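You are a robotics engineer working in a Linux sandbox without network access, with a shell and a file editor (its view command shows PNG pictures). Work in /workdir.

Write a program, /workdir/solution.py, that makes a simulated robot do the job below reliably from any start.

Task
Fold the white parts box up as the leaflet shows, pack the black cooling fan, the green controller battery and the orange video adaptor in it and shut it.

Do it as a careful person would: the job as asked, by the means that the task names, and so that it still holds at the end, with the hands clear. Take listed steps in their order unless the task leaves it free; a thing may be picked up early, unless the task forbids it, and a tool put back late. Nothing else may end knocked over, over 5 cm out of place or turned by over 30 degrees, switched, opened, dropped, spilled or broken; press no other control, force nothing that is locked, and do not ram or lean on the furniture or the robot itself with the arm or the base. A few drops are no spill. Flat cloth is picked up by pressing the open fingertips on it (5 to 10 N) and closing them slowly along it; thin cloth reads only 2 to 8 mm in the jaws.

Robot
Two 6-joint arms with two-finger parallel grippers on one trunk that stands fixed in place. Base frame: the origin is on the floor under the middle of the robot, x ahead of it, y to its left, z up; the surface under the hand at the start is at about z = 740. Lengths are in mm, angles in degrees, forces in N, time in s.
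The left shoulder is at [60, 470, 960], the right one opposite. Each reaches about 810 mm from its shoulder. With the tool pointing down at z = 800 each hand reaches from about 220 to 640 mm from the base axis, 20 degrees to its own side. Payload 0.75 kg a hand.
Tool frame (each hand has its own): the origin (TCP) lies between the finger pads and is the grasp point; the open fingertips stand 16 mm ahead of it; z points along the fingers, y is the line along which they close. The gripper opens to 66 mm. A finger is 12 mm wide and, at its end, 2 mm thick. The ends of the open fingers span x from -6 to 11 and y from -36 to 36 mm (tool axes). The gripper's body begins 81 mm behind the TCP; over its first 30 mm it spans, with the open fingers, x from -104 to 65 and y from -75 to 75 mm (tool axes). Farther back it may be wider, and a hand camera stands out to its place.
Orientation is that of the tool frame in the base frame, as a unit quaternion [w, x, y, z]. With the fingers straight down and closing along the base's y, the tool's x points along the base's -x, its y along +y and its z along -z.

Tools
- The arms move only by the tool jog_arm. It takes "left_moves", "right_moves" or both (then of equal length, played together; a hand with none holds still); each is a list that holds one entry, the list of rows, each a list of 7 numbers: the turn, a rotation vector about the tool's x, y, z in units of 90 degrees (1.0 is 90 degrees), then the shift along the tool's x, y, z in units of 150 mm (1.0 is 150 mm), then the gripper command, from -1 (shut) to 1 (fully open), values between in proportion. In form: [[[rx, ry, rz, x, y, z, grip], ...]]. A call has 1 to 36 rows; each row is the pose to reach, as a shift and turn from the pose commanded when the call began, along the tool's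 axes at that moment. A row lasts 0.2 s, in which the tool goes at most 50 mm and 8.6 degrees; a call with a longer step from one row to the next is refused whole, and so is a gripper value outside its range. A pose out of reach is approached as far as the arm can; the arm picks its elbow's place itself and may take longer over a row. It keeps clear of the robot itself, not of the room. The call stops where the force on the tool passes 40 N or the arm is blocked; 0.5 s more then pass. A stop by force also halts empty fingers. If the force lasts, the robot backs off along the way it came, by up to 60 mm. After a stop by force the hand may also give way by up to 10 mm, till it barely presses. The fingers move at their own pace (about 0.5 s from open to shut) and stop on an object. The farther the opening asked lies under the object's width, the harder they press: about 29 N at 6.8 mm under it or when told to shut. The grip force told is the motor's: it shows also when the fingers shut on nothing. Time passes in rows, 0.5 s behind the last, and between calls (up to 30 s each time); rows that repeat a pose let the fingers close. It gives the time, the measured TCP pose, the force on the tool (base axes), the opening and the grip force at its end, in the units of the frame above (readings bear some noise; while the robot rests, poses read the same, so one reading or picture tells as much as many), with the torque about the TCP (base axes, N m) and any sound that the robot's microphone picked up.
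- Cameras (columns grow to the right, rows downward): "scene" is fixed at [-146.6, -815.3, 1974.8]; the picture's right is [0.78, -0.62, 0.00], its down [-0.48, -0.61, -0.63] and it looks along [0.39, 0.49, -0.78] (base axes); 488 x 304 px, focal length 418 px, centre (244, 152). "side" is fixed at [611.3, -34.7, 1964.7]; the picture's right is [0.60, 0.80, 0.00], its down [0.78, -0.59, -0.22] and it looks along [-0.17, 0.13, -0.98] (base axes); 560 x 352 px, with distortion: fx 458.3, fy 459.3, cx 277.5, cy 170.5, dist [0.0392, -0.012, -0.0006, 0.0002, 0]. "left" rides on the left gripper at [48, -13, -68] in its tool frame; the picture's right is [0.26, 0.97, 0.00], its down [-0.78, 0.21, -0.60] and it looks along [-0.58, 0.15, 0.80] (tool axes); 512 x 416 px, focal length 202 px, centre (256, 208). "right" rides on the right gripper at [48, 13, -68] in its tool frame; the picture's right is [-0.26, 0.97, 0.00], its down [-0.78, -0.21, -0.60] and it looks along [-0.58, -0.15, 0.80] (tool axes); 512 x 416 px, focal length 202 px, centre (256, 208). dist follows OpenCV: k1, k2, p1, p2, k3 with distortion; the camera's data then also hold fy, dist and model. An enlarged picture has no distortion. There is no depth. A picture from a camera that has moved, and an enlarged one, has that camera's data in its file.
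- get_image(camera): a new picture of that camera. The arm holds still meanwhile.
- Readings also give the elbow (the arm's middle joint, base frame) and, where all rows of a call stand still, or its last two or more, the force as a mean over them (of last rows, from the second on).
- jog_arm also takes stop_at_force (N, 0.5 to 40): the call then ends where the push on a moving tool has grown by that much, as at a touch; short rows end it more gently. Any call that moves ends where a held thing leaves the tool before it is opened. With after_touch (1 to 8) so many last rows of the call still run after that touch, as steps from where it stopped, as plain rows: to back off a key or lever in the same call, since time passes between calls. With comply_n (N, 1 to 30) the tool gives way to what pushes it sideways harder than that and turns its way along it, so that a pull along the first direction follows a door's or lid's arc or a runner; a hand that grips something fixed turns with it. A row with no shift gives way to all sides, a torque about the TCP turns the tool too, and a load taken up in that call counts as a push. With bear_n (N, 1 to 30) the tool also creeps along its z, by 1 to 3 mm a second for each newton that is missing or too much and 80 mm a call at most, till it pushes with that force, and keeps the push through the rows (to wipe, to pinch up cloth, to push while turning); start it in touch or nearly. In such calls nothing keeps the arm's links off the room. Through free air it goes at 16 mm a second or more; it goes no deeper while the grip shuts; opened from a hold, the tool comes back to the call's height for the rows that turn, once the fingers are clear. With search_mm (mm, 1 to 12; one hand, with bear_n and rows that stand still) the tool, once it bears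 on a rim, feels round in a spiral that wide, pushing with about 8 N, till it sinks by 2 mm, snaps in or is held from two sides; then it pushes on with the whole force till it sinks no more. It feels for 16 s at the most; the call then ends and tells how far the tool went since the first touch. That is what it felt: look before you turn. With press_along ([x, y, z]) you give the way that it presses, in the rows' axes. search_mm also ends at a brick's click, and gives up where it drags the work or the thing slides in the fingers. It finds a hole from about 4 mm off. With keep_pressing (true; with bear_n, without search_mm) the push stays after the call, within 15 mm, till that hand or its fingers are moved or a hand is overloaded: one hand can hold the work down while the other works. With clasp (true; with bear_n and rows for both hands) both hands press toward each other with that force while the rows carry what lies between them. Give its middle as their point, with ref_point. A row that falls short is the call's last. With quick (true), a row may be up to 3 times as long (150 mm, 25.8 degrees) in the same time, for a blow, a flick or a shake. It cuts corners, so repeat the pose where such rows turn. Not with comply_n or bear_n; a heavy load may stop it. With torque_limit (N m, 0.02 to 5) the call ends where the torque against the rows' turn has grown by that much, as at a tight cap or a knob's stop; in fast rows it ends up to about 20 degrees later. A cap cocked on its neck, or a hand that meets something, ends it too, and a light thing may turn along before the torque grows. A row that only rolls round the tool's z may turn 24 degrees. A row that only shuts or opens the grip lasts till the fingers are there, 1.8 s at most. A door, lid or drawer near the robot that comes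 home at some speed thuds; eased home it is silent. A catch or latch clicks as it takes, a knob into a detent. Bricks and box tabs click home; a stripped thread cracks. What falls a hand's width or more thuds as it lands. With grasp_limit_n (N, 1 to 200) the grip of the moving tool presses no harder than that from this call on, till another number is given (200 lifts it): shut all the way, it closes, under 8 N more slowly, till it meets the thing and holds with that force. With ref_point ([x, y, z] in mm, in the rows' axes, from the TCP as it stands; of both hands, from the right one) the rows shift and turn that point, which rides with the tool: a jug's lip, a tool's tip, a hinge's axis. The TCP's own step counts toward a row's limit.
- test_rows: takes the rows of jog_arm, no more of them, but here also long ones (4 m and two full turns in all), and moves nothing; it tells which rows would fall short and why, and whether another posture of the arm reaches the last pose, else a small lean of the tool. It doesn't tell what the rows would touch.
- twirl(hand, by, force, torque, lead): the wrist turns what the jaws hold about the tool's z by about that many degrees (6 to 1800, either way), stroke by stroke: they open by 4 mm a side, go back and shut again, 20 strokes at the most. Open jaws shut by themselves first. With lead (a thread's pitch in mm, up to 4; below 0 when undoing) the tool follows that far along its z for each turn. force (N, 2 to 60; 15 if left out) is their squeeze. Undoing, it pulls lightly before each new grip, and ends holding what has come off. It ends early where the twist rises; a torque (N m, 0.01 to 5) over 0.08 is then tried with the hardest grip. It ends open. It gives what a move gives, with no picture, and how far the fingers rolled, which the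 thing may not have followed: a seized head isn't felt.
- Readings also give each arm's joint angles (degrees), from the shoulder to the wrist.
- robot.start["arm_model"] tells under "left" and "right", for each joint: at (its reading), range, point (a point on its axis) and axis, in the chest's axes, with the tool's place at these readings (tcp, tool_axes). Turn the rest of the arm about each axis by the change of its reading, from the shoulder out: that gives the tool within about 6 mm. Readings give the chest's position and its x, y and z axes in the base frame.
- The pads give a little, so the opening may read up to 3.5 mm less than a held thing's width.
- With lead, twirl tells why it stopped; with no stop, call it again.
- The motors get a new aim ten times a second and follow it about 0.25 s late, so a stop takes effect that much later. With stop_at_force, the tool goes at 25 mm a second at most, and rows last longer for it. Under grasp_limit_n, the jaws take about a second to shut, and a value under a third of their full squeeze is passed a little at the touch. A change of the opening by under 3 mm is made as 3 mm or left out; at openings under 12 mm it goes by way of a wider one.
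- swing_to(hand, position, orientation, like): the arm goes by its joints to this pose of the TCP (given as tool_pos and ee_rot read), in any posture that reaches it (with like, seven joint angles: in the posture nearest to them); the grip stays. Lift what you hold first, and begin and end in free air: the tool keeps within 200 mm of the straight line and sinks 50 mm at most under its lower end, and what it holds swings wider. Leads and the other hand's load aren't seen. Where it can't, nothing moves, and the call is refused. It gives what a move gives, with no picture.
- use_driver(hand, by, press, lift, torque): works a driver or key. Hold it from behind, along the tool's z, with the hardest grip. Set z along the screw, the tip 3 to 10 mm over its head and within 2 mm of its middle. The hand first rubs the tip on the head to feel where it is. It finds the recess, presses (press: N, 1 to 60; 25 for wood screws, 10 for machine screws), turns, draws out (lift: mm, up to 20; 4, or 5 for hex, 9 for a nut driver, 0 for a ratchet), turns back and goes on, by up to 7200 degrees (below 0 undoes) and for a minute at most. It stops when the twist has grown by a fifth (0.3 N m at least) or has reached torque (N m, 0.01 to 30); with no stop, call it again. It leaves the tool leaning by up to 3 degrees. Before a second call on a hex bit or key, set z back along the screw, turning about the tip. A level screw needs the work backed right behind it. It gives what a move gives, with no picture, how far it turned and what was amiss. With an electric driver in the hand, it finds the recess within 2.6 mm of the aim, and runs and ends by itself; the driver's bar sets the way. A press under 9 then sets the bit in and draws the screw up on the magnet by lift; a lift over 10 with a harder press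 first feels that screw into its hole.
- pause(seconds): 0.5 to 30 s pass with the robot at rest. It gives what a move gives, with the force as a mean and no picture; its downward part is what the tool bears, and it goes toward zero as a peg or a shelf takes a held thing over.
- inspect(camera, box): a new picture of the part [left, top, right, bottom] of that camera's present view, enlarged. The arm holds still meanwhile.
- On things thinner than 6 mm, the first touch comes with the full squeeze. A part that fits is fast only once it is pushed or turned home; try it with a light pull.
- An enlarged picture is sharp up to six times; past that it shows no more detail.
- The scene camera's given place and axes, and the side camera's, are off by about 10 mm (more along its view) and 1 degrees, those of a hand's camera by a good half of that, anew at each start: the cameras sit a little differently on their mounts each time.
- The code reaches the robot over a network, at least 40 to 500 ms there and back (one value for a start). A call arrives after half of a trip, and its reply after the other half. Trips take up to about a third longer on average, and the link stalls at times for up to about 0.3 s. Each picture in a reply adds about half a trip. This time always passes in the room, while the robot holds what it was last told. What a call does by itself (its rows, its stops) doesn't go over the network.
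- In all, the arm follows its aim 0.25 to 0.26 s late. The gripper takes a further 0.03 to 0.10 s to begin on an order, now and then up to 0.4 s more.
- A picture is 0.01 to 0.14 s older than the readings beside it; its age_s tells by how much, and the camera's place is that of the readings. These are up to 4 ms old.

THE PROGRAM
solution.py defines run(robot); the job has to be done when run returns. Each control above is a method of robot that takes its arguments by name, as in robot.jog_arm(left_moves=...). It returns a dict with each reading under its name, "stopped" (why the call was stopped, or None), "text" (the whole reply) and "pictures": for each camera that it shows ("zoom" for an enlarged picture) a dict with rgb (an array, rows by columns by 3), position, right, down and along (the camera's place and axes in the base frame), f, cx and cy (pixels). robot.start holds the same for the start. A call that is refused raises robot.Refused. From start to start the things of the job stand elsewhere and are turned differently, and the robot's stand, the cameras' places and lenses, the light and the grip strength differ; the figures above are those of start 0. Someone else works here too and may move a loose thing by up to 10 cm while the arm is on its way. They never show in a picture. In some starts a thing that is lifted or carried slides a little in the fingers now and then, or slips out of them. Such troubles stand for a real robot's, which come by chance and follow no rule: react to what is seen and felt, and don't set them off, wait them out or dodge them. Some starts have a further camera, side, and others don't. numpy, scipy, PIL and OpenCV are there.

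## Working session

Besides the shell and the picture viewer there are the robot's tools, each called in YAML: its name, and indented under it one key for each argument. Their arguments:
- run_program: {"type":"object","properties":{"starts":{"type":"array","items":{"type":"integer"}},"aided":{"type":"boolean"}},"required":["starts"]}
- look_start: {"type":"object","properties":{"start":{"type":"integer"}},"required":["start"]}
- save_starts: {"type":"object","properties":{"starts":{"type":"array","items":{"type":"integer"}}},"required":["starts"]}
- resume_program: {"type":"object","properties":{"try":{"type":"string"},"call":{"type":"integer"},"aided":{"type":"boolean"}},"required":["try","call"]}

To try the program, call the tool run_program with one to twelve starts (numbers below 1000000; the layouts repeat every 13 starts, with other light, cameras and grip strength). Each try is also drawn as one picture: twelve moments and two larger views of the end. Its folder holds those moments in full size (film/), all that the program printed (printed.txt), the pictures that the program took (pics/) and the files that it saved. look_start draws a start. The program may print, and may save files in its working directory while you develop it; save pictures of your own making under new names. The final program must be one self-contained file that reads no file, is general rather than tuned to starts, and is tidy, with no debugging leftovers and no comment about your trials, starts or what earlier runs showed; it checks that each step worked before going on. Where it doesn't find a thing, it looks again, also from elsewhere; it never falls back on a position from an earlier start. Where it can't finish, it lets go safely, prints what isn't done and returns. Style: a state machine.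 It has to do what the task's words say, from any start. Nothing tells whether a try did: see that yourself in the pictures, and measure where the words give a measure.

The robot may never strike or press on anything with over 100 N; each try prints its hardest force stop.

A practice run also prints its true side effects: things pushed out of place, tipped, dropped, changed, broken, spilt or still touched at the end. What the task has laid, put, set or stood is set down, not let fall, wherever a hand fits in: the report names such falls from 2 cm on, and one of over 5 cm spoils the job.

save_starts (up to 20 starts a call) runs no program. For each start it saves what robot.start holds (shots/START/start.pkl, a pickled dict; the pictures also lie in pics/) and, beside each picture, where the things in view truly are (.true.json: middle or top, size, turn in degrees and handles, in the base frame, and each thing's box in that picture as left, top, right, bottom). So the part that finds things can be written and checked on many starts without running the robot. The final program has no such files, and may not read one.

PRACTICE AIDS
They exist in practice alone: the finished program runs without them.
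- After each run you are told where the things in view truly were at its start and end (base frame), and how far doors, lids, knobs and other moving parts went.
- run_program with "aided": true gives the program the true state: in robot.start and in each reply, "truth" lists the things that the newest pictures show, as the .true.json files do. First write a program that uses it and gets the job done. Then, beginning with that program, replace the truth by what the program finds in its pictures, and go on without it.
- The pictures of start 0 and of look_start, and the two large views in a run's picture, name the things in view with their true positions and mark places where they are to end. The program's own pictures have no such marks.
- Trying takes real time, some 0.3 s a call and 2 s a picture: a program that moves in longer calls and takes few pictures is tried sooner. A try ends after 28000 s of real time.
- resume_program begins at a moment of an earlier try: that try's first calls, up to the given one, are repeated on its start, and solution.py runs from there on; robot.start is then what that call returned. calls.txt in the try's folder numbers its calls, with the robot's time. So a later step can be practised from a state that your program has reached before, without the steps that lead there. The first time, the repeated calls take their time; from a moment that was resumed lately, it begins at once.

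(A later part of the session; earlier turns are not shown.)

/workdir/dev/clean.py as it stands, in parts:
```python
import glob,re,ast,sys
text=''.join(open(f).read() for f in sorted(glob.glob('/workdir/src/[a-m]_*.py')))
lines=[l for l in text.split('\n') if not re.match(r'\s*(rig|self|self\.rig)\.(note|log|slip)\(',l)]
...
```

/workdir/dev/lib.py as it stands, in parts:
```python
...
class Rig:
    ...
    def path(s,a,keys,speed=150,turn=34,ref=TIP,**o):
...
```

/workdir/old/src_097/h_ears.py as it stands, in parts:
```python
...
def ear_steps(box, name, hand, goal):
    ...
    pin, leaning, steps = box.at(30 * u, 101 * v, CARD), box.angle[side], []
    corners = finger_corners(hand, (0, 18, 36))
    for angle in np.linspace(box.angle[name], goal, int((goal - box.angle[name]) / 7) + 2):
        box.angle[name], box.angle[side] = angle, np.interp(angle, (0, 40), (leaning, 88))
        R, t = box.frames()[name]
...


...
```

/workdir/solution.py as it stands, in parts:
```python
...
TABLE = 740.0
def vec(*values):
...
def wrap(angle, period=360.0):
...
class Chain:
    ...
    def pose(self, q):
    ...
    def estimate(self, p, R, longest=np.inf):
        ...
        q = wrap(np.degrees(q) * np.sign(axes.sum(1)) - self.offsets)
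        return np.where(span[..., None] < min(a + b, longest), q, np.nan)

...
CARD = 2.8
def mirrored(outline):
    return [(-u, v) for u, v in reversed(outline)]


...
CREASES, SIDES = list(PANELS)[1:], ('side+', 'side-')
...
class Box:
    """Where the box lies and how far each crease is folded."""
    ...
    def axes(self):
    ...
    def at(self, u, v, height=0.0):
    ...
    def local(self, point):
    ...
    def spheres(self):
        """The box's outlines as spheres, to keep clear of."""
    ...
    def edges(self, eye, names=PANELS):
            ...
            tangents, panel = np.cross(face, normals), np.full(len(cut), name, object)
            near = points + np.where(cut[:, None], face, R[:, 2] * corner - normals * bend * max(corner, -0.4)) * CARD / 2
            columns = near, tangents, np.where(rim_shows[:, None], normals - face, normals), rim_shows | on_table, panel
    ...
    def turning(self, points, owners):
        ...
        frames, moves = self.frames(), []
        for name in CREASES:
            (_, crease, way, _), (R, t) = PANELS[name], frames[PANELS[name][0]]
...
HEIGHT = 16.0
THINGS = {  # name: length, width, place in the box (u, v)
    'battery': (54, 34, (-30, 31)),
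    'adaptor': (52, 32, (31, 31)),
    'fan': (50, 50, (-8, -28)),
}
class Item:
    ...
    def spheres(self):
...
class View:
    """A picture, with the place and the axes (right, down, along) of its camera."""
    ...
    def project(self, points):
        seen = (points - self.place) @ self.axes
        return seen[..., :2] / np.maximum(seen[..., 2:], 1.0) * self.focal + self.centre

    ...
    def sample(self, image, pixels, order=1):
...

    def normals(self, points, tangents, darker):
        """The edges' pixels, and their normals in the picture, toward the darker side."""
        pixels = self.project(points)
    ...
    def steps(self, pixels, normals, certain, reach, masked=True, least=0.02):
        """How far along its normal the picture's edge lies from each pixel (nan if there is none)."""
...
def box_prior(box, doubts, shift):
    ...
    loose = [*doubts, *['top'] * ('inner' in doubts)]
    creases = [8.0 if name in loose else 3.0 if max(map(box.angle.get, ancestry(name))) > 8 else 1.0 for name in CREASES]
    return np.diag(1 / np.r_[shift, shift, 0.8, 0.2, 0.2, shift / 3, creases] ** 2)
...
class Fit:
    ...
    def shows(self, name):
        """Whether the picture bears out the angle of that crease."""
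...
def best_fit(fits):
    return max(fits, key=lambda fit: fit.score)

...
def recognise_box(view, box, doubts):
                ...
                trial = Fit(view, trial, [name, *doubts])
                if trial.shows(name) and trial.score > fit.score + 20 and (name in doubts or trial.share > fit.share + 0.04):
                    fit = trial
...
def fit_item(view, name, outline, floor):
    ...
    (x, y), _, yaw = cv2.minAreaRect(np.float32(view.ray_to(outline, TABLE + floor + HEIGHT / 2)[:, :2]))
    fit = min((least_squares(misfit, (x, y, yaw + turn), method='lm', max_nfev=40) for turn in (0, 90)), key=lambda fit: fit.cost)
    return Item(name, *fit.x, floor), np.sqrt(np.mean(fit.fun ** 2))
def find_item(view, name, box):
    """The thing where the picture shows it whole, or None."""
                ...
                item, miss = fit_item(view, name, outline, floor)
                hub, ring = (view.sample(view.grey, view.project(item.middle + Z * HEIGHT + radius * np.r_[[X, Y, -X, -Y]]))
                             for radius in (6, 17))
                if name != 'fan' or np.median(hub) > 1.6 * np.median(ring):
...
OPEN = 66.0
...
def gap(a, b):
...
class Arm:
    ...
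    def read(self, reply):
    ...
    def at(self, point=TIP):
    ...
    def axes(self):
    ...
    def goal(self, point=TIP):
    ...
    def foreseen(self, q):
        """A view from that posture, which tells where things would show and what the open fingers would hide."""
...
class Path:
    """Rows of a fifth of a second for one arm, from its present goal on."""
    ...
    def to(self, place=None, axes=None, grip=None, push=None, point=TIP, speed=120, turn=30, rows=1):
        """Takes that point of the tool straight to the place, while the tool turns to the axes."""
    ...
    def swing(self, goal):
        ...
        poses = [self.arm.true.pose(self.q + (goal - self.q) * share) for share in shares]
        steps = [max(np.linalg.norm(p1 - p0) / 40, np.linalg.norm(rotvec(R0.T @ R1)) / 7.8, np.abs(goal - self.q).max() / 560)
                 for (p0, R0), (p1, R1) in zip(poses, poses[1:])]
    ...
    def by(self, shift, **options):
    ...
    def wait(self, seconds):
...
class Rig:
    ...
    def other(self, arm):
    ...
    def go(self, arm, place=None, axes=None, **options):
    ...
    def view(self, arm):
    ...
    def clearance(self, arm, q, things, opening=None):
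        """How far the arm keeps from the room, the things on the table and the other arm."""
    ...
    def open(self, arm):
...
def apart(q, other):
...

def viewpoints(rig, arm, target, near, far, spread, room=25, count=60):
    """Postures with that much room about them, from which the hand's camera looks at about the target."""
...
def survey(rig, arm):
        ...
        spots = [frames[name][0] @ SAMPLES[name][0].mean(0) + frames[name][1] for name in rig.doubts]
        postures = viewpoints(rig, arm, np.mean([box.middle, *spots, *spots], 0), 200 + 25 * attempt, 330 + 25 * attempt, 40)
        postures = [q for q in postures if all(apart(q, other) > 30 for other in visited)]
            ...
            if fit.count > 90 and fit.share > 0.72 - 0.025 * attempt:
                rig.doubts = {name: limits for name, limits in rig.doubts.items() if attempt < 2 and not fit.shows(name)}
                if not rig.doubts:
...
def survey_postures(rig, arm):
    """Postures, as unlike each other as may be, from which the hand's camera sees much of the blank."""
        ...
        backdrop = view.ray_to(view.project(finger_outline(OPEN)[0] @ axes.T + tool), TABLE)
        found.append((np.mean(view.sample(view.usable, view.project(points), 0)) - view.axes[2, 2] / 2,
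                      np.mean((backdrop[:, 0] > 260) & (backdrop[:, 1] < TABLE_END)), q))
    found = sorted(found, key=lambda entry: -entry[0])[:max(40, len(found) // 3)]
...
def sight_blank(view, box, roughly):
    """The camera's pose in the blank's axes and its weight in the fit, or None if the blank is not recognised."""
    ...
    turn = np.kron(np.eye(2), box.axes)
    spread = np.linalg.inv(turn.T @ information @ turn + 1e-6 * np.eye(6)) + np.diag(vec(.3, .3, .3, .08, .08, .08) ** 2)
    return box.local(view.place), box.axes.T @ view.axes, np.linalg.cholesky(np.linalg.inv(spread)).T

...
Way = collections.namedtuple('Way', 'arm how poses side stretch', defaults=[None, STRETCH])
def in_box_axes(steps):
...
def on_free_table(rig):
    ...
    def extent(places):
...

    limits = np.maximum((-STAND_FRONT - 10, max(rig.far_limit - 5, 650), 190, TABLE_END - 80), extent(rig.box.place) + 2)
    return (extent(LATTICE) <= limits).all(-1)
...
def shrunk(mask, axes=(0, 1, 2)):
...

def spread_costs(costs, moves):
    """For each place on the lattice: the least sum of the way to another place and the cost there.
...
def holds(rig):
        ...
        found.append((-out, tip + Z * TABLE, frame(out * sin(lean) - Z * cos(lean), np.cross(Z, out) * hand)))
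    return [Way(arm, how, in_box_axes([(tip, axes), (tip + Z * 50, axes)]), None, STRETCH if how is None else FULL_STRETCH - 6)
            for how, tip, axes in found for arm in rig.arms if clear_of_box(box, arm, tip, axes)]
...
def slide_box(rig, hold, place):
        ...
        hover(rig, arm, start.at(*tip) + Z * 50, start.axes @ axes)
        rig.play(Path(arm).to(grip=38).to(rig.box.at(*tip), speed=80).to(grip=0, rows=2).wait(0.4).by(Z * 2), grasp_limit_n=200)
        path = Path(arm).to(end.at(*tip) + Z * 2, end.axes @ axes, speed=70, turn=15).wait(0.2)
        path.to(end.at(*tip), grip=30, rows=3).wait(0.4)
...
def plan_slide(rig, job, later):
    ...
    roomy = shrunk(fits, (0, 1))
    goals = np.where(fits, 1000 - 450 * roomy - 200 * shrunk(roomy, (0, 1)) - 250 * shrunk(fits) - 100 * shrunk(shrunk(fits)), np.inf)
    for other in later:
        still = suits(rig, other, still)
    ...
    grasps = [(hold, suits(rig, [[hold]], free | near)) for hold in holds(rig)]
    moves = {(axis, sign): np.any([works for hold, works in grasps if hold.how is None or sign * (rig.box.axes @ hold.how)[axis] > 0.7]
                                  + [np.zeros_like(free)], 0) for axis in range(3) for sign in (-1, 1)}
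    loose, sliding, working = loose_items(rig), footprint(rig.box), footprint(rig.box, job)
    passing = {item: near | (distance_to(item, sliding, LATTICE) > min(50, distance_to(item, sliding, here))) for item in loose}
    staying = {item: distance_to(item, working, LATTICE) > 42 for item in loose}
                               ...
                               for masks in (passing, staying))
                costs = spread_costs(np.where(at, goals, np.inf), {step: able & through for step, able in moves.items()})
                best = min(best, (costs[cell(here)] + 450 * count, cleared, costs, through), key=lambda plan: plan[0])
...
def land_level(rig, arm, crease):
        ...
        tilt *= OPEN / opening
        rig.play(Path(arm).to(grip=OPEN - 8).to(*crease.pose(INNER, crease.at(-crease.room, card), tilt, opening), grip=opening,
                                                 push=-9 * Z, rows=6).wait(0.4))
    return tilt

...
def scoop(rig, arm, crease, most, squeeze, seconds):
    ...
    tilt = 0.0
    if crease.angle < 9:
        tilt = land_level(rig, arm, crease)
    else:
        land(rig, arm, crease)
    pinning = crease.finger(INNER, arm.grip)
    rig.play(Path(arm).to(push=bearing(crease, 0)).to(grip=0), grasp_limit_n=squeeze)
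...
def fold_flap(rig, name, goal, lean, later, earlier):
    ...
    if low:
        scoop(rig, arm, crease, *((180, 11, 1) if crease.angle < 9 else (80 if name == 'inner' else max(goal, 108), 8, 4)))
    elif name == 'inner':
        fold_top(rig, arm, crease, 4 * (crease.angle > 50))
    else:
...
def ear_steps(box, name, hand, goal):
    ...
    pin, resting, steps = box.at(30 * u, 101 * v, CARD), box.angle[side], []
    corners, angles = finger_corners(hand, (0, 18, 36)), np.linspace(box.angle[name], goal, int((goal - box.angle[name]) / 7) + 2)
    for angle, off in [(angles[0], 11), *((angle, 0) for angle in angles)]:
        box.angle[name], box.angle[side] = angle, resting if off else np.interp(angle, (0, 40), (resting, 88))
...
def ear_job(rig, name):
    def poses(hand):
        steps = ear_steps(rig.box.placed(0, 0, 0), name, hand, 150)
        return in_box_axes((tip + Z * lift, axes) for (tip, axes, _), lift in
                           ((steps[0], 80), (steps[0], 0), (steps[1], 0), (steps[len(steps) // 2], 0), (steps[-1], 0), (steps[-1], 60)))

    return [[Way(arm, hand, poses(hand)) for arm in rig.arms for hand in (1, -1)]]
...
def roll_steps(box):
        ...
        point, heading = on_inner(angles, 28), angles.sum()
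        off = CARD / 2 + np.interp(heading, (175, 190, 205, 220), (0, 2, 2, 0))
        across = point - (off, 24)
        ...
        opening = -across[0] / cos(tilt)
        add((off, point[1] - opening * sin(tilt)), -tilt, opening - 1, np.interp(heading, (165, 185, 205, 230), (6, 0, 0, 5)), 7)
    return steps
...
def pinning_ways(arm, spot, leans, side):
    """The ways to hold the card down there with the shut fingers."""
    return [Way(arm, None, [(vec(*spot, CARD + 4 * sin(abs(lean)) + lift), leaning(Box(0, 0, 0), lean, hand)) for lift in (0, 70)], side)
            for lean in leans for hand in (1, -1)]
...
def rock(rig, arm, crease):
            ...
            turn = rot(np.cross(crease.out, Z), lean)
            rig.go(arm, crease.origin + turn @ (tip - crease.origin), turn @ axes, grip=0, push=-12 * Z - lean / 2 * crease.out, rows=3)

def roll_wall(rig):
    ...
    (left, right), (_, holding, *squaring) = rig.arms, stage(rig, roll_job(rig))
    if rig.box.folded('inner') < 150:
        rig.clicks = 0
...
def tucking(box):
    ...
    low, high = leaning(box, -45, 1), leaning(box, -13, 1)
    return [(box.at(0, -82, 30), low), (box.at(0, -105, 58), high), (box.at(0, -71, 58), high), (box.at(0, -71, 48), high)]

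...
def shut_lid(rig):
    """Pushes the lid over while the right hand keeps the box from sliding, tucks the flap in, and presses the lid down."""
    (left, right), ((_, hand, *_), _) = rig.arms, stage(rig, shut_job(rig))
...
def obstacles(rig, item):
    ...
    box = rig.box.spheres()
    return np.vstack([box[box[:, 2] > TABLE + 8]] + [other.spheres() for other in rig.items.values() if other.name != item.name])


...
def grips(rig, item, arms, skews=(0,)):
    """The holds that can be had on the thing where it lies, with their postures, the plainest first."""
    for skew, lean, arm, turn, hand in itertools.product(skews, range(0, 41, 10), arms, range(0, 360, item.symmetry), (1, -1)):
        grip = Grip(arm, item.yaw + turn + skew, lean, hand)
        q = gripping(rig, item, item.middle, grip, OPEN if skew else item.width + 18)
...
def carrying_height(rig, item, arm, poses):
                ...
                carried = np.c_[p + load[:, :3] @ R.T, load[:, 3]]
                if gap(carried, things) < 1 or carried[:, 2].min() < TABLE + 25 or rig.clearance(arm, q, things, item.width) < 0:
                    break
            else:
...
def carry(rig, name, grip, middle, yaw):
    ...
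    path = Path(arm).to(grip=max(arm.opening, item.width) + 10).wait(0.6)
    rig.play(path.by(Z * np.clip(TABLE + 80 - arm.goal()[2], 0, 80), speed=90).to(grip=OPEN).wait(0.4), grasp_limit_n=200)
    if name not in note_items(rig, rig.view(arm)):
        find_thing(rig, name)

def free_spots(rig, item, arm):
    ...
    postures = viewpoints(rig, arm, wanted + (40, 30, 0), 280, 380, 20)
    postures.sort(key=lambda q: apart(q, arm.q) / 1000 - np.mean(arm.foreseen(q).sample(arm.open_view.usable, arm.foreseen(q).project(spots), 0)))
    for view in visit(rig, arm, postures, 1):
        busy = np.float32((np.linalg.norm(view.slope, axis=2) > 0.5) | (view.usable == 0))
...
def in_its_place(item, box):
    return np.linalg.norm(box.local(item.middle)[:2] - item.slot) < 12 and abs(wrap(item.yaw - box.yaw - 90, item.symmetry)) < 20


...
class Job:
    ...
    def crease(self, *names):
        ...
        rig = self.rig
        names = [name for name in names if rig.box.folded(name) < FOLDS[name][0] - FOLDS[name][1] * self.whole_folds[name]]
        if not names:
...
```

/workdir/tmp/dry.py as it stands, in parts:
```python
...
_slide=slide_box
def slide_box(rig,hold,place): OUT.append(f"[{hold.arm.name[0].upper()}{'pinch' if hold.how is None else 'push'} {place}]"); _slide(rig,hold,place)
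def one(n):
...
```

```bash
cd /workdir && cp solution.py tmp/before_wrap.py && cat > tmp/e107.py <<'EOF'
import glob,ast
R=[
("R[:, 2] * corner - normals * bend * max(corner, -0.4)) * CARD / 2",None),
]
def rep(a,b):
    n=0
    for f in glob.glob('src/[a-m]_*.py'):
        s=open(f).read()
        if a in s: n+=s.count(a); open(f,'w').write(s.replace(a,b))
    assert n==1,(a,n)
def brk(line_start,before,align):
    """break the line that holds line_start ahead of `before`, aligned after the last `align` ahead of it"""
    for f in glob.glob('src/[a-m]_*.py'):
        L=open(f).read().split('\n')
        for i,l in enumerate(L):
            if line_start in l and len(l)>120:
                k=l.index(before); col=l.index(align)+len(align)
                L[i]=l[:k].rstrip()+'\n'+' '*col+l[k:]
                open(f,'w').write('\n'.join(L)); return
    raise Exception(line_start)
brk('near = points + np.where','R[:, 2] * corner','np.where(')
brk('creases = [8.0','for name in CREASES','creases = [')
rep("""                if trial.shows(name) and trial.score > fit.score + 20 and (name in doubts or trial.share > fit.share + 0.04):""","""                if (trial.shows(name) and trial.score > fit.score + 20
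                        and (name in doubts or trial.share > fit.share + 0.04)):""")
brk('fit = min((least_squares','key=lambda','fit = min(')
rep("""                hub, ring = (view.sample(view.grey, view.project(item.middle + Z * HEIGHT + radius * np.r_[[X, Y, -X, -Y]]))
""","""                top = item.middle + Z * HEIGHT
                hub, ring = (view.sample(view.grey, view.project(top + radius * np.r_[[X, Y, -X, -Y]]))
""")
brk('steps = [max(np.linalg.norm(p1','np.abs(goal','[max(')
brk('postures = viewpoints(rig, arm, np.mean','200 + 25','viewpoints(')
brk('rig.doubts = {name: limits','if attempt < 2','rig.doubts = {')
rep("""    spread = np.linalg.inv(turn.T @ information @ turn + 1e-6 * np.eye(6)) + np.diag(vec(.3, .3, .3, .08, .08, .08) ** 2)
""","""    least = np.diag(vec(0.3, 0.3, 0.3, 0.08, 0.08, 0.08) ** 2)
    spread = np.linalg.inv(turn.T @ information @ turn + 1e-6 * np.eye(6)) + least
""")
brk('limits = np.maximum((-STAND','extent(rig.box.place)','np.maximum(')
brk('return [Way(arm, how, in_box_axes([(tip','STRETCH if','[Way(')
rep("""        rig.play(Path(arm).to(grip=38).to(rig.box.at(*tip), speed=80).to(grip=0, rows=2).wait(0.4).by(Z * 2), grasp_limit_n=200)
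""","""        path = Path(arm).to(grip=38).to(rig.box.at(*tip), speed=80)
        rig.play(path.to(grip=0, rows=2).wait(0.4).by(Z * 2), grasp_limit_n=200)
""")
rep("""    goals = np.where(fits, 1000 - 450 * roomy - 200 * shrunk(roomy, (0, 1)) - 250 * shrunk(fits) - 100 * shrunk(shrunk(fits)), np.inf)
""","""    merit = 450 * roomy + 200 * shrunk(roomy, (0, 1)) + 250 * shrunk(fits) + 100 * shrunk(shrunk(fits))
    goals = np.where(fits, 1000 - merit, np.inf)
""")
brk('moves = {(axis, sign)','if hold.how is None','np.any([')
brk('passing = {item','for item in loose','passing = {')
brk('costs = spread_costs(','{step: able','spread_costs(')
rep("""        rig.play(Path(arm).to(grip=OPEN - 8).to(*crease.pose(INNER, crease.at(-crease.room, card), tilt, opening), grip=opening,
                                                 push=-9 * Z, rows=6).wait(0.4))
""","""        drawn = crease.pose(INNER, crease.at(-crease.room, card), tilt, opening)
        rig.play(Path(arm).to(grip=OPEN - 8).to(*drawn, grip=opening, push=-9 * Z, rows=6).wait(0.4))
""")
rep("""    if low:
        scoop(rig, arm, crease, *((180, 11, 1) if crease.angle < 9 else (80 if name == 'inner' else max(goal, 108), 8, 4)))
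""","""    if crease.angle < 9:
        scoop(rig, arm, crease, 180, 11, 1)
    elif low:
        scoop(rig, arm, crease, 80 if name == 'inner' else max(goal, 108), 8, 4)
""")
rep("""    corners, angles = finger_corners(hand, (0, 18, 36)), np.linspace(box.angle[name], goal, int((goal - box.angle[name]) / 7) + 2)
""","""    corners = finger_corners(hand, (0, 18, 36))
    angles = np.linspace(box.angle[name], goal, int((goal - box.angle[name]) / 7) + 2)
""")
rep("""        return in_box_axes((tip + Z * lift, axes) for (tip, axes, _), lift in
                           ((steps[0], 80), (steps[0], 0), (steps[1], 0), (steps[len(steps) // 2], 0), (steps[-1], 0), (steps[-1], 60)))
""","""        return in_box_axes((steps[i][0] + Z * lift, steps[i][1])
                           for i, lift in ((0, 80), (0, 0), (1, 0), (len(steps) // 2, 0), (-1, 0), (-1, 60)))
""")
brk('add((off, point[1]','np.interp(heading','add(')
brk('return [Way(arm, None, [(vec(*spot','for lift in','None, [')
brk('rig.go(arm, crease.origin + turn','push=-12','rig.go(')
brk('return [(box.at(0, -82, 30)','(box.at(0, -71, 58)','return [')
rep('''"""Pushes the lid over while the right hand keeps the box from sliding, tucks the flap in, and presses the lid down."""''','''"""Pushes the lid over while the right hand keeps the box from sliding, tucks the flap in, and presses the lid."""''')
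rep("""    return np.vstack([box[box[:, 2] > TABLE + 8]] + [other.spheres() for other in rig.items.values() if other.name != item.name])
""","""    others = [other.spheres() for other in rig.items.values() if other.name != item.name]
    return np.vstack([box[box[:, 2] > TABLE + 8], *others])
""")
rep("""    for skew, lean, arm, turn, hand in itertools.product(skews, range(0, 41, 10), arms, range(0, 360, item.symmetry), (1, -1)):
""","""    leans, turns = range(0, 41, 10), range(0, 360, item.symmetry)
    for skew, lean, arm, turn, hand in itertools.product(skews, leans, arms, turns, (1, -1)):
""")
rep("""                if gap(carried, things) < 1 or carried[:, 2].min() < TABLE + 25 or rig.clearance(arm, q, things, item.width) < 0:
""","""                if (gap(carried, things) < 1 or carried[:, 2].min() < TABLE + 25
                        or rig.clearance(arm, q, things, item.width) < 0):
""")
rep("""    rig.play(path.by(Z * np.clip(TABLE + 80 - arm.goal()[2], 0, 80), speed=90).to(grip=OPEN).wait(0.4), grasp_limit_n=200)
""","""    path.by(Z * np.clip(TABLE + 80 - arm.goal()[2], 0, 80), speed=90)
    rig.play(path.to(grip=OPEN).wait(0.4), grasp_limit_n=200)
""")
rep("""    postures.sort(key=lambda q: apart(q, arm.q) / 1000 - np.mean(arm.foreseen(q).sample(arm.open_view.usable, arm.foreseen(q).project(spots), 0)))
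""","""    postures.sort(key=lambda q: apart(q, arm.q) / 1000 - arm.foreseen(q).shows(spots))
""")
rep("""        found.append((np.mean(view.sample(view.usable, view.project(points), 0)) - view.axes[2, 2] / 2,
""","""        found.append((view.shows(points) - view.axes[2, 2] / 2,
""")
rep("""    def normals(self, points, tangents, darker):
""","""    def shows(self, points):
        \"\"\"The share of these points that lie in the picture, clear of the fingers.\"\"\"
        return np.mean(self.sample(self.usable, self.project(points), 0))

    def normals(self, points, tangents, darker):
""")
rep("""    return np.linalg.norm(box.local(item.middle)[:2] - item.slot) < 12 and abs(wrap(item.yaw - box.yaw - 90, item.symmetry)) < 20
""","""    off, turned = box.local(item.middle)[:2] - item.slot, wrap(item.yaw - box.yaw - 90, item.symmetry)
    return np.linalg.norm(off) < 12 and abs(turned) < 20
""")
brk('names = [name for name in names if rig.box.folded','if rig.box.folded','names = [')
EOF
python3 tmp/e107.py && python3 dev/clean.py 120 && diff <(python3 -c "import ast;print(ast.unparse(ast.parse(open('tmp/before_wrap.py').read())))") <(python3 -c "import ast;print(ast.unparse(ast.parse(open('solution.py').read())))") | cut -c1-200; cat tmp/dry.py | head -70
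```

```text
unused def run
undefined set()
2551 lines
337a338,341
>     def shows(self, points):
>         """The share of these points that lie in the picture, clear of the fingers."""
>         return np.mean(self.sample(self.usable, self.project(points), 0))
> 
614c618,619
<                 hub, ring = (view.sample(view.grey, view.project(item.middle + Z * HEIGHT + radius * np.r_[[X, Y, -X, -Y]])) for radius in (6, 17))
---
>                 top = item.middle + Z * HEIGHT
>                 hub, ring = (view.sample(view.grey, view.project(top + radius * np.r_[[X, Y, -X, -Y]])) for radius in (6, 17))
1025c1030
<         found.append((np.mean(view.sample(view.usable, view.project(points), 0)) - view.axes[2, 2] / 2, np.mean((backdrop[:, 0] > 260) & (backdrop[:, 1] < TABLE_END)), q))
---
>         found.append((view.shows(points) - view.axes[2, 2] / 2, np.mean((backdrop[:, 0] > 260) & (backdrop[:, 1] < TABLE_END)), q))
1043c1048,1049
<     spread = np.linalg.inv(turn.T @ information @ turn + 1e-06 * np.eye(6)) + np.diag(vec(0.3, 0.3, 0.3, 0.08, 0.08, 0.08) ** 2)
---
>     least = np.diag(vec(0.3, 0.3, 0.3, 0.08, 0.08, 0.08) ** 2)
>     spread = np.linalg.inv(turn.T @ information @ turn + 1e-06 * np.eye(6)) + least
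1215c1221,1222
<         rig.play(Path(arm).to(grip=38).to(rig.box.at(*tip), speed=80).to(grip=0, rows=2).wait(0.4).by(Z * 2), grasp_limit_n=200)
---
>         path = Path(arm).to(grip=38).to(rig.box.at(*tip), speed=80)
>         rig.play(path.to(grip=0, rows=2).wait(0.4).by(Z * 2), grasp_limit_n=200)
1258c1265,1266
<     goals = np.where(fits, 1000 - 450 * roomy - 200 * shrunk(roomy, (0, 1)) - 250 * shrunk(fits) - 100 * shrunk(shrunk(fits)), np.inf)
---
>     merit = 450 * roomy + 200 * shrunk(roomy, (0, 1)) + 250 * shrunk(fits) + 100 * shrunk(shrunk(fits))
>     goals = np.where(fits, 1000 - merit, np.inf)
1432c1440,1441
<         rig.play(Path(arm).to(grip=OPEN - 8).to(*crease.pose(INNER, crease.at(-crease.room, card), tilt, opening), grip=opening, push=-9 * Z, rows=6).wait(0.4))
---
>         drawn = crease.pose(INNER, crease.at(-crease.room, card), tilt, opening)
>         rig.play(Path(arm).to(grip=OPEN - 8).to(*drawn, grip=opening, push=-9 * Z, rows=6).wait(0.4))
1540,1541c1549,1552
<     if low:
<         scoop(rig, arm, crease, *((180, 11, 1) if crease.angle < 9 else (80 if name == 'inner' else max(goal, 108), 8, 4)))
---
>     if crease.angle < 9:
>         scoop(rig, arm, crease, 180, 11, 1)
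>     elif low:
>         scoop(rig, arm, crease, 80 if name == 'inner' else max(goal, 108), 8, 4)
1561c1572,1573
<     corners, angles = (finger_corners(hand, (0, 18, 36)), np.linspace(box.angle[name], goal, int((goal - box.angle[name]) / 7) + 2))
---
>     corners = finger_corners(hand, (0, 18, 36))
>     angles = np.linspace(box.angle[name], goal, int((goal - box.angle[name]) / 7) + 2)
1582c1594
<         return in_box_axes(((tip + Z * lift, axes) for (tip, axes, _), lift in ((steps[0], 80), (steps[0], 0), (steps[1], 0), (steps[len(steps) // 2], 0), (steps[-1], 0), (steps[-1], 60))))
---
>         return in_box_axes(((steps[i][0] + Z * lift, steps[i][1]) for i, lift in ((0, 80), (0, 0), (1, 0), (len(steps) // 2, 0), (-1, 0), (-1, 60))))
1869c1881
<     """Pushes the lid over while the right hand keeps the box from sliding, tucks the flap in, and presses the lid down."""
---
>     """Pushes the lid over while the right hand keeps the box from sliding, tucks the flap in, and presses the lid."""
1904c1916,1917
<     return np.vstack([box[box[:, 2] > TABLE + 8]] + [other.spheres() for other in rig.items.values() if other.name != item.name])
---
>     others = [other.spheres() for other in rig.items.values() if other.name != item.name]
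>     return np.vstack([box[box[:, 2] > TABLE + 8], *others])
1921c1934,1935
<     for skew, lean, arm, turn, hand in itertools.product(skews, range(0, 41, 10), arms, range(0, 360, item.symmetry), (1, -1)):
---
>     leans, turns = (range(0, 41, 10), range(0, 360, item.symmetry))
>     for skew, lean, arm, turn, hand in itertools.product(skews, leans, arms, turns, (1, -1)):
1982c1996,1997
<     rig.play(path.by(Z * np.clip(TABLE + 80 - arm.goal()[2], 0, 80), speed=90).to(grip=OPEN).wait(0.4), grasp_limit_n=200)
---
>     path.by(Z * np.clip(TABLE + 80 - arm.goal()[2], 0, 80), speed=90)
>     rig.play(path.to(grip=OPEN).wait(0.4), grasp_limit_n=200)
1992c2007
<     postures.sort(key=lambda q: apart(q, arm.q) / 1000 - np.mean(arm.foreseen(q).sample(arm.open_view.usable, arm.foreseen(q).project(spots), 0)))
---
>     postures.sort(key=lambda q: apart(q, arm.q) / 1000 - arm.foreseen(q).shows(spots))
2031c2046,2047
<     return np.linalg.norm(box.local(item.middle)[:2] - item.slot) < 12 and abs(wrap(item.yaw - box.yaw - 90, item.symmetry)) < 20
---
>     off, turned = (box.local(item.middle)[:2] - item.slot, wrap(item.yaw - box.yaw - 90, item.symmetry))
>     return np.linalg.norm(off) < 12 and abs(turned) < 20
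import glob,os,sys,json,pickle,time,traceback
os.chdir('/workdir/tmp')
exec(''.join(open(f).read() for f in sorted(glob.glob('/workdir/src/[a-w]_*.py'))))
np.set_printoptions(precision=0,suppress=True,linewidth=200)
NAMES={'fan':'black cooling fan','battery':'green controller battery','adaptor':'orange video adaptor'}
LAY={0:((400,-43,25),(548,32,-80),(495,-71,175))}
OUT=[]
class Fake:
    class Refused(Exception): pass
    def __init__(s,n): s.start=pickle.load(open(f'/workdir/shots/{n}/start.pkl','rb'))
def play(rig,path,**k):
    a=path.arm; o=rig.other(a)
    for q,g,p in path.rows[::2]:
        d=gap(a.spheres(q,g),o.spheres(o.goal_q,o.grip))
        if d<0: OUT.append(f'ARMGAP{d:.0f}'); break
    if path.rows: a.q,a.grip,a.push=path.rows[-1]; a.goal_q=a.q; a.opening=a.grip if a.grip>0 else getattr(rig,'width',2); rig.rows+=len(path.rows); a.force=-a.push; a.command=a.true.pose(a.q)
Rig.play=play; Rig.call=lambda *a,**k:None; Rig.restate=lambda *a:None; Rig.rows=0
Rig.view=lambda rig,arm:arm.foreseen(arm.q)
Rig.note=lambda rig,*a:OUT.append(' '.join(map(str,a))) if a[0]=='MISHAP' else None
def log(rig,tag,arm=None):
    if tag.startswith('---'): OUT.append(tag[4:].replace('left','L').replace('right','R'))
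Rig.log=log; Rig.slip=lambda *a:None
def scoop(rig,arm,c,*a): rig.result=(c.name,54 if c.name!='flap' else 36); rig.go(arm,c.at(10,75),c.axes(15))
def fold_over(rig,arm,c,extra,goal,*a): rig.result=(c.name,0.66*(goal-14)); rig.go(arm,c.at(10,75),c.axes(15))
def fit_box(view,box,doubts,*a):
    b=box.placed(*box.place); r=RIG.__dict__.pop('result',None)
    if r: b.fold(*r)
    b.angle={k:np.float64(v) for k,v in b.angle.items()}
    f=Fit.__new__(Fit); f.box,f.count,f.share=b,200,0.9; f.shows=lambda n:True; return f
recognise_box=fit_box
def vagueness(view,box,doubts): return 0
def note_items(rig,view): return list(THINGS)
_ph=rock
def rock(rig,*a): _ph(rig,*a); rig.clicks=2
def fold_top(rig,arm,c,extra): rig.result=(c.name,100); rig.go(arm,c.at(10,75),c.axes(15))
_carry=carry
def carry(rig,name,*a): rig.width=THINGS[name][1]; _carry(rig,name,*a); rig.width=2
_slide=slide_box
def slide_box(rig,hold,place): OUT.append(f"[{hold.arm.name[0].upper()}{'pinch' if hold.how is None else 'push'} {place}]"); _slide(rig,hold,place)
def one(n):
    global RIG
    OUT.clear(); job=Job(Fake(n)); RIG=rig=job.rig; T={}; t0=time.time()
    for f in glob.glob(f'/workdir/shots/{n}/pics/*.true.json'): T.update({t['name']:t for t in json.load(open(f))['things']})
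    t=T['white parts box']; rig.box=Box(*t['centre'][:2],t['yaw']); rig.items={k:Item(k,*T[v]['centre'][:2],T[v]['yaw']) for k,v in NAMES.items()}
    for a in rig.arms: a.open_view.usable[:]=1; a.open_view.slope[:]=0
    rig.far_limit=max(620,rig.box.spheres()[:,0].max()+12,*[i.middle[0]+30 for i in rig.items.values()])
    for a in reversed(rig.arms): rig.park(a)
    job.state=job.gather
    try:
        while job.state and job.mishaps<3: job.step()
        OUT.append('DONE' if not job.state else 'STUCK '+job.state.__name__)
    except Hopeless as e: OUT.append(f'HOPELESS {e}')
    except Exception: OUT.append(traceback.format_exc()[-700:])
    o=[x for i,x in enumerate(OUT) if VERB or not re.match(r'(side|front|back|inner|wing|flap)',x)]
    return f'{n}: {time.time()-t0:.0f}s '+'; '.join(o)
VERB=os.environ.get('V')
if __name__=='__main__':
    from multiprocessing import Pool
    with Pool(2) as p:
        for r in p.imap(one,[int(a) for a in sys.argv[1:]] or range(13)): print(r,flush=True)
```

```bash
cd /workdir && cp -r src old/src_105 && cp solution.py old/solution_105.py && (OMP_NUM_THREADS=1 timeout 200 python3 tmp/dry.py 0 6 | cut -c1-600); cat > tmp/t105.py <<'EOF'
import pickle,time
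exec(open('/workdir/solution.py').read())
class Fake:
    class Refused(Exception): pass
    def __init__(s,n): s.start=pickle.load(open(f'/workdir/shots/{n}/start.pkl','rb'))
    def swing_to(s,**k): return {'text':''}
job=Job(Fake(0)); rig=job.rig; rig.box=Box(420,224,10)
print(job.undone()); print(len(survey_postures(rig,rig.left)))
r=sight_blank(View(rig.robot.start['pictures']['left']),rig.box,True); print(r is not None)
for n in THINGS: print(n,[find_item(View(rig.robot.start['pictures'][c]),n,rig.box) is not None for c in ('left','right','side')])
EOF
python3 tmp/t105.py; sed -n '/^def tuck_flap/,/^# ---/p' solution.py
```

```text
0: 37s carry battery L lean 40 skew 0 lift 26 to [ 330. -110.]; [Lpinch [405. 225. -25.]]; carry fan R lean 0 skew 0 lift 26 to [ 330. -250.]; [Lpinch [345.  45. -15.]]; roll; [Lpinch [345.  45.   5.]]; raise (1, 1) -1; [Lpinch [330.  30.   0.]]; [Lpinch [330.  15.   0.]]; carry battery R lean 0 skew 0 lift 58 to [300.  46.]; carry adaptor R lean 10 skew 0 lift 58 to [361.  46.]; carry fan R lean 0 skew 0 lift 58 to [322. -13.]; shut; DONE
6: 33s carry battery R lean 40 skew 15 lift 26 to [ 330. -250.]; carry fan L lean 30 skew 0 lift 26 to [ 330. -110.]; [Lpinch [435. 330.  -5.]]; carry fan R lean 0 skew 0 lift 26 to [ 420. -250.]; [Lpinch [390. -15. -10.]]; roll; [Lpinch [390. -15.   5.]]; raise (-1, 1) -1; [Rpinch [390. -45.   0.]]; carry battery R lean 0 skew 0 lift 58 to [360. -14.]; carry adaptor R lean 10 skew 0 lift 58 to [421. -14.]; carry fan R lean 0 skew 0 lift 58 to [382. -73.]; shut; DONE
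getting its bearings, finding the things to pack, bringing the things within reach, folding the sides up, folding the ears in, creasing the inner wall, folding the front wall up, rolling the inner wall in, folding the lid's wings and flap in, folding the back wall up, packing the things, shutting the lid
14
True
battery [False, False, True]
adaptor [True, False, True]
fan [True, False, True]
def tuck_flap(rig, hand):
    """The right hand bends the flap in behind the front wall and holds it there, till the left one has lowered the lid
    enough for it to stay. The lid's edge moves forward as it comes down, so the right hand leans out of its way."""
    (left, right), box, back = rig.arms, rig.box, rig.box.axes @ -Y
    _, ahead, (bent, _), (held, _) = tucking(box)
    rig.play(Path(right).by(back * 23 + Z * 5, speed=60).to(*ahead))
    for short in (14, 6, 0):
        rig.go(right, bent + back * short, speed=20)
        rig.insist(right)
    rig.go(left, *pushing(box, hand, 164), rows=3)
    rig.play(Path(right).to(held, speed=20).to(push=-8 * Z))
    rig.play(Path(left).to(*pushing(box, hand, 168), rows=3).wait(0.4))
    for lean, turn in ((-22, 170), (-31, 173)):
        rig.go(right, held, leaning(box, lean, 1), turn=15)
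        rig.play(Path(left).to(*pushing(box, hand, turn), rows=3).wait(0.4))
    right.trim = np.zeros(6)
    rig.play(Path(right).to(push=np.zeros(3)).by(back * 6 + Z * 3).by(back * 40).by(Z * 40))


def press_home(rig, arm, hand):
    """Presses the lid down; tells whether it went down to the walls."""
    for turn in range(176, 192, 2):
        rig.play(Path(arm).to(*pushing(rig.box, hand, turn), rows=2).wait(0.2))
        height = arm.at()[2] - TABLE
        if height < 50 or (arm.at() - arm.goal())[2] > 14:
            break
    return height < 51.5


def shut_lid(rig):
    """Pushes the lid over while the right hand keeps the box from sliding, tucks the flap in, and presses the lid."""
    (left, right), ((_, hand, *_), _) = rig.arms, stage(rig, shut_job(rig))
    rig.park(left)
    stop, axes = tucking(rig.box)[0]
    hover(rig, right, stop + rig.box.axes @ (0, -35, 50), axes)
    stop, steps = tucking(rig.box)[0][0], push_steps(rig.box, hand, 159)
    rig.play(Path(right).to(stop + rig.box.axes @ (0, -15, 0), grip=50).to(stop, speed=40))
    rig.doubts = {'back': (30, 94), 'lid': (0, 98)}
    follow(rig, left, steps, grasp_limit_n=200)
    if np.linalg.norm(left.at() - left.goal()) > 16:
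        let_back(rig, left, steps)
        rig.box.angle.update(back=47, lid=max(22, rig.box.angle['lid']))
        raise Failed('the lid is caught on its way')
    tuck_flap(rig, hand)
    if press_home(rig, left, hand):
        rig.play(Path(left).wait(2).by(Z * 80, speed=50))
        rig.box.angle.update(dict.fromkeys(('back', 'lid', 'flap', 'wing+', 'wing-'), 90))
    else:
        let_back(rig, left, steps)
        rig.box.angle.update(back=52, lid=52)
        rig.doubts['flap'] = (10, 100)
    rig.park(right)
    survey(rig, left)


# ---------------------------------------------------------------- moving the things
```

run_program:
  starts: [44,45,46,47,48,49,50,51,52,53,54,55]

```text
start 44: the program ran to its end; ended at 1738 s after 663 calls; force stops 2, the hardest at 40 N; side effects: none; picture: runs/105_start44/film.png
truly, at the start (base frame, mm): white parts box middle [320.0, 125.0, 741.0], turned -9.0 degrees; black cooling fan middle [499.0, -278.0, 748.0], turned 163.0 degrees; white parts box inside top [321.0, 126.0, 743.0], turned -9.0 degrees; green controller battery middle [363.0, -153.0, 748.0], turned 65.0 degrees; orange video adaptor middle [566.0, -123.0, 748.0], turned -4.0 degrees; white parts box front wall middle [306.0, 26.0, 741.0], turned to -0.0 degrees (shut 90.0, open 0.0); white parts box right side middle [428.0, 108.0, 741.0], turned to 0.0 degrees (shut 90.0, open 0.0); white parts box back wall middle [335.0, 223.0, 741.0], turned to -0.0 degrees (shut 90.0, open 0.0); white parts box wall top middle [302.0, 1.0, 741.0], turned to -0.0 degrees (shut 90.0, open 0.0); white parts box left side middle [212.0, 141.0, 741.0], turned to 0.0 degrees (shut 90.0, open 0.0); white parts box right front ear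 middle [413.0, 8.0, 741.0], turned to -0.0 degrees (shut 90.0, open 0.0); white parts box right back ear middle [443.0, 206.0, 741.0], turned to 0.0 degrees (shut 90.0, open 0.0); white parts box inner wall middle [298.0, -24.0, 741.0], turned to 0.0 degrees (shut 90.0, open 0.0); white parts box left front ear middle [197.0, 40.0, 741.0], turned to -0.0 degrees (shut 90.0, open 0.0); white parts box left back ear middle [227.0, 238.0, 741.0], turned to 0.0 degrees (shut 90.0, open 0.0); green test plug middle [415.0, -388.0, 745.0], turned 90.0 degrees
truly, at the end (base frame, mm): white parts box middle [378.0, -36.0, 741.0], turned -1.0 degrees; black cooling fan middle [368.0, -64.0, 751.0], turned 179.0 degrees; white parts box inside top [378.0, -35.0, 743.0], turned -1.0 degrees; green controller battery middle [347.0, -4.0, 751.0], turned 89.0 degrees; orange video adaptor middle [408.0, -1.0, 751.0], turned 89.0 degrees; green test plug middle [415.0, -388.0, 745.0], turned 90.0 degrees; red test plug middle [445.0, -412.0, 745.0], turned 90.0 degrees; yellow test plug middle [475.0, -404.0, 745.0], turned 90.0 degrees; black test plug middle [535.0, -388.0, 745.0], turned 90.0 degrees
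truly, parts that move: white parts box front wall turns from 90 (shut) to 0 (open) degrees: -0 at the start, -0.3 to 92.9 on the way, 89.4 at the end; white parts box right side turns from 90 (shut) to 0 (open) degrees: 0 at the start, 0 to 147 on the way, 89.3 at the end; white parts box back wall turns from 90 (shut) to 0 (open) degrees: -0 at the start, -0.5 to 90.6 on the way, 87.3 at the end; white parts box wall top turns from 90 (shut) to 0 (open) degrees: -0 at the start, -0.4 to 108.1 on the way, 81 at the end; white parts box left side turns from 90 (shut) to 0 (open) degrees: 0 at the start, 0 to 136.4 on the way, 89.3 at the end; white parts box right front ear turns from 90 (shut) to 0 (open) degrees: -0 at the start, -28.9 to 143.8 on the way, 89.6 at the end; white parts box right back ear turns from 90 (shut) to 0 (open) degrees: 0 at the start, -28.9 to 142.7 on the way, 89.6 at the end; white parts box inner wall turns from 90 (shut) to 0 (open) degrees: 0 at the start, 0 to 108 on the way, 97.9 at the end
Looking again after a mishap in folding the sides up: stopped in row 1 (left hand): the force on the tool passed its limit at 40 N (the readings are from after the stop); the commanded pose is now the measured one
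Looking again after a mishap in folding the sides up: stopped in row 6 (left hand): the force on the tool passed its limit at 40 N (the readings are from after the stop); the commanded pose is now the measured one
Looking again after a mishap in packing the things: the fan does not show
Done: the box is folded up, packed and shut.

start 45: the program ran to its end; ended at 1767 s after 594 calls; force stops 0; side effects: none; picture: runs/105_start45/film.png
truly, at the start (base frame, mm): white parts box middle [437.0, 322.0, 741.0], turned 6.0 degrees; black cooling fan middle [612.0, 116.0, 748.0], turned 32.0 degrees; white parts box inside top [437.0, 323.0, 743.0], turned 6.0 degrees; green controller battery middle [503.0, 26.0, 748.0], turned -79.0 degrees; orange video adaptor middle [541.0, -106.0, 748.0], turned -148.0 degrees; white parts box left side middle [329.0, 311.0, 741.0], turned to 0.0 degrees (shut 90.0, open 0.0); white parts box left back ear middle [319.0, 409.0, 741.0], turned to 0.0 degrees (shut 90.0, open 0.0); white parts box left front ear middle [339.0, 210.0, 741.0], turned to -0.0 degrees (shut 90.0, open 0.0); white parts box back wall middle [428.0, 420.0, 741.0], turned to 0.0 degrees (shut 90.0, open 0.0); white parts box front wall middle [447.0, 223.0, 741.0], turned to -0.0 degrees (shut 90.0, open 0.0); white parts box wall top middle [450.0, 197.0, 741.0], turned to 0.0 degrees (shut 90.0, open 0.0); white parts box left lid wing middle [320.0, 507.0, 741.0], turned to 0.0 degrees (shut 90.0, open 0.0); white parts box inner wall middle [452.0, 172.0, 741.0], turned to 0.0 degrees (shut 90.0, open 0.0); white parts box right side middle [546.0, 332.0, 741.0], turned to 0.0 degrees (shut 90.0, open 0.0); white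 parts box lid middle [419.0, 514.0, 741.0], turned to 0.0 degrees (shut 90.0, open 0.0); white parts box right back ear middle [536.0, 431.0, 741.0], turned to 0.0 degrees (shut 90.0, open 0.0)
truly, at the end (base frame, mm): white parts box middle [356.0, -38.0, 741.0], turned 10.0 degrees; black cooling fan middle [351.0, -66.0, 751.0], turned 10.0 degrees; white parts box inside top [356.0, -36.0, 743.0], turned 10.0 degrees; green controller battery middle [319.0, -11.0, 751.0], turned -80.0 degrees; orange video adaptor middle [380.0, -5.0, 751.0], turned -80.0 degrees; red test plug middle [445.0, -262.0, 745.0], turned 90.0 degrees; green test plug middle [415.0, -238.0, 745.0], turned 90.0 degrees; yellow test plug middle [475.0, -254.0, 745.0], turned 90.0 degrees; white test plug middle [505.0, -246.0, 745.0], turned 90.0 degrees
truly, parts that move: white parts box left side turns from 90 (shut) to 0 (open) degrees: 0 at the start, 0 to 144.5 on the way, 89.5 at the end; white parts box left back ear turns from 90 (shut) to 0 (open) degrees: 0 at the start, -20.8 to 145.8 on the way, 89.6 at the end; white parts box left front ear turns from 90 (shut) to 0 (open) degrees: -0 at the start, -20.7 to 133.2 on the way, 89.6 at the end; white parts box back wall turns from 90 (shut) to 0 (open) degrees: 0 at the start, -0.6 to 90.6 on the way, 87.3 at the end; white parts box front wall turns from 90 (shut) to 0 (open) degrees: -0 at the start, -0.2 to 92.9 on the way, 89.5 at the end; white parts box wall top turns from 90 (shut) to 0 (open) degrees: 0 at the start, -0.3 to 101.9 on the way, 80 at the end; white parts box left lid wing turns from 90 (shut) to 0 (open) degrees: 0 at the start, 0 to 151.4 on the way, 88 at the end; white parts box inner wall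 turns from 90 (shut) to 0 (open) degrees: 0 at the start, 0 to 109.2 on the way, 99 at the end
Done: the box is folded up, packed and shut.

start 46: the program ran to its end; ended at 1989 s after 684 calls; force stops 0; side effects: none; picture: runs/105_start46/film.png
truly, at the start (base frame, mm): white parts box middle [442.0, 172.0, 741.0], turned -20.0 degrees; black cooling fan middle [515.0, -194.0, 748.0], turned -61.0 degrees; white parts box inside top [442.0, 173.0, 743.0], turned -20.0 degrees; green controller battery middle [436.0, -111.0, 748.0], turned 60.0 degrees; orange video adaptor middle [602.0, -275.0, 748.0], turned 136.0 degrees; white parts box left front ear middle [304.0, 114.0, 741.0], turned to -0.0 degrees (shut 90.0, open 0.0); white parts box front wall middle [408.0, 79.0, 741.0], turned to -0.0 degrees (shut 90.0, open 0.0); white parts box wall top middle [399.0, 54.0, 741.0], turned to 0.0 degrees (shut 90.0, open 0.0); white parts box inner wall middle [390.0, 30.0, 741.0], turned to 0.0 degrees (shut 90.0, open 0.0); white parts box left side middle [339.0, 209.0, 741.0], turned to 0.0 degrees (shut 90.0, open 0.0); green test plug middle [415.0, -388.0, 745.0], turned 90.0 degrees; white parts box right front ear middle [509.0, 39.0, 741.0], turned to -0.0 degrees (shut 90.0, open 0.0); red test plug middle [445.0, -412.0, 745.0], turned 90.0 degrees; white parts box right side middle [544.0, 134.0, 741.0], turned to 0.0 degrees (shut 90.0, open 0.0); yellow test plug middle [475.0, -404.0, 745.0], turned 90.0 degrees; white parts box left back ear middle [373.0, 302.0, 741.0], turned to 0.0 degrees (shut 90.0, open 0.0)
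truly, at the end (base frame, mm): white parts box middle [369.0, -44.0, 741.0], turned 0.0 degrees; black cooling fan middle [362.0, -74.0, 751.0], turned 0.0 degrees; green controller battery middle [339.0, -14.0, 751.0], turned 90.0 degrees; orange video adaptor middle [400.0, -21.0, 751.0], turned -90.0 degrees; green test plug middle [415.0, -388.0, 745.0], turned 90.0 degrees; red test plug middle [445.0, -412.0, 745.0], turned 90.0 degrees; yellow test plug middle [475.0, -404.0, 745.0], turned 90.0 degrees; white test plug middle [505.0, -396.0, 745.0], turned 90.0 degrees; black test plug middle [535.0, -388.0, 745.0], turned 90.0 degrees; blue test plug middle [565.0, -412.0, 745.0], turned 90.0 degrees; orange test plug middle [595.0, -404.0, 745.0], turned 90.0 degrees
truly, parts that move: white parts box left front ear turns from 90 (shut) to 0 (open) degrees: -0 at the start, -25.7 to 134 on the way, 89.6 at the end; white parts box front wall turns from 90 (shut) to 0 (open) degrees: -0 at the start, -0.3 to 92.5 on the way, 89.4 at the end; white parts box wall top turns from 90 (shut) to 0 (open) degrees: 0 at the start, -0.5 to 102.8 on the way, 82.1 at the end; white parts box inner wall turns from 90 (shut) to 0 (open) degrees: 0 at the start, 0 to 108.4 on the way, 96.9 at the end; white parts box left side turns from 90 (shut) to 0 (open) degrees: 0 at the start, 0 to 145.4 on the way, 89.5 at the end; white parts box right front ear turns from 90 (shut) to 0 (open) degrees: -0 at the start, -28.2 to 143.7 on the way, 89.6 at the end; white parts box right side turns from 90 (shut) to 0 (open) degrees: 0 at the start, -0.1 to 146.9 on the way, 89.5 at the end; white parts box left back ear turns from 90 (shut) to 0 (open) degrees: 0 at the start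, -25.7 to 143.1 on the way, 89.5 at the end
Done: the box is folded up, packed and shut.

start 47: the program ran to its end; ended at 1775 s after 642 calls; force stops 2, the hardest at 40 N; side effects: none; picture: runs/105_start47/film.png
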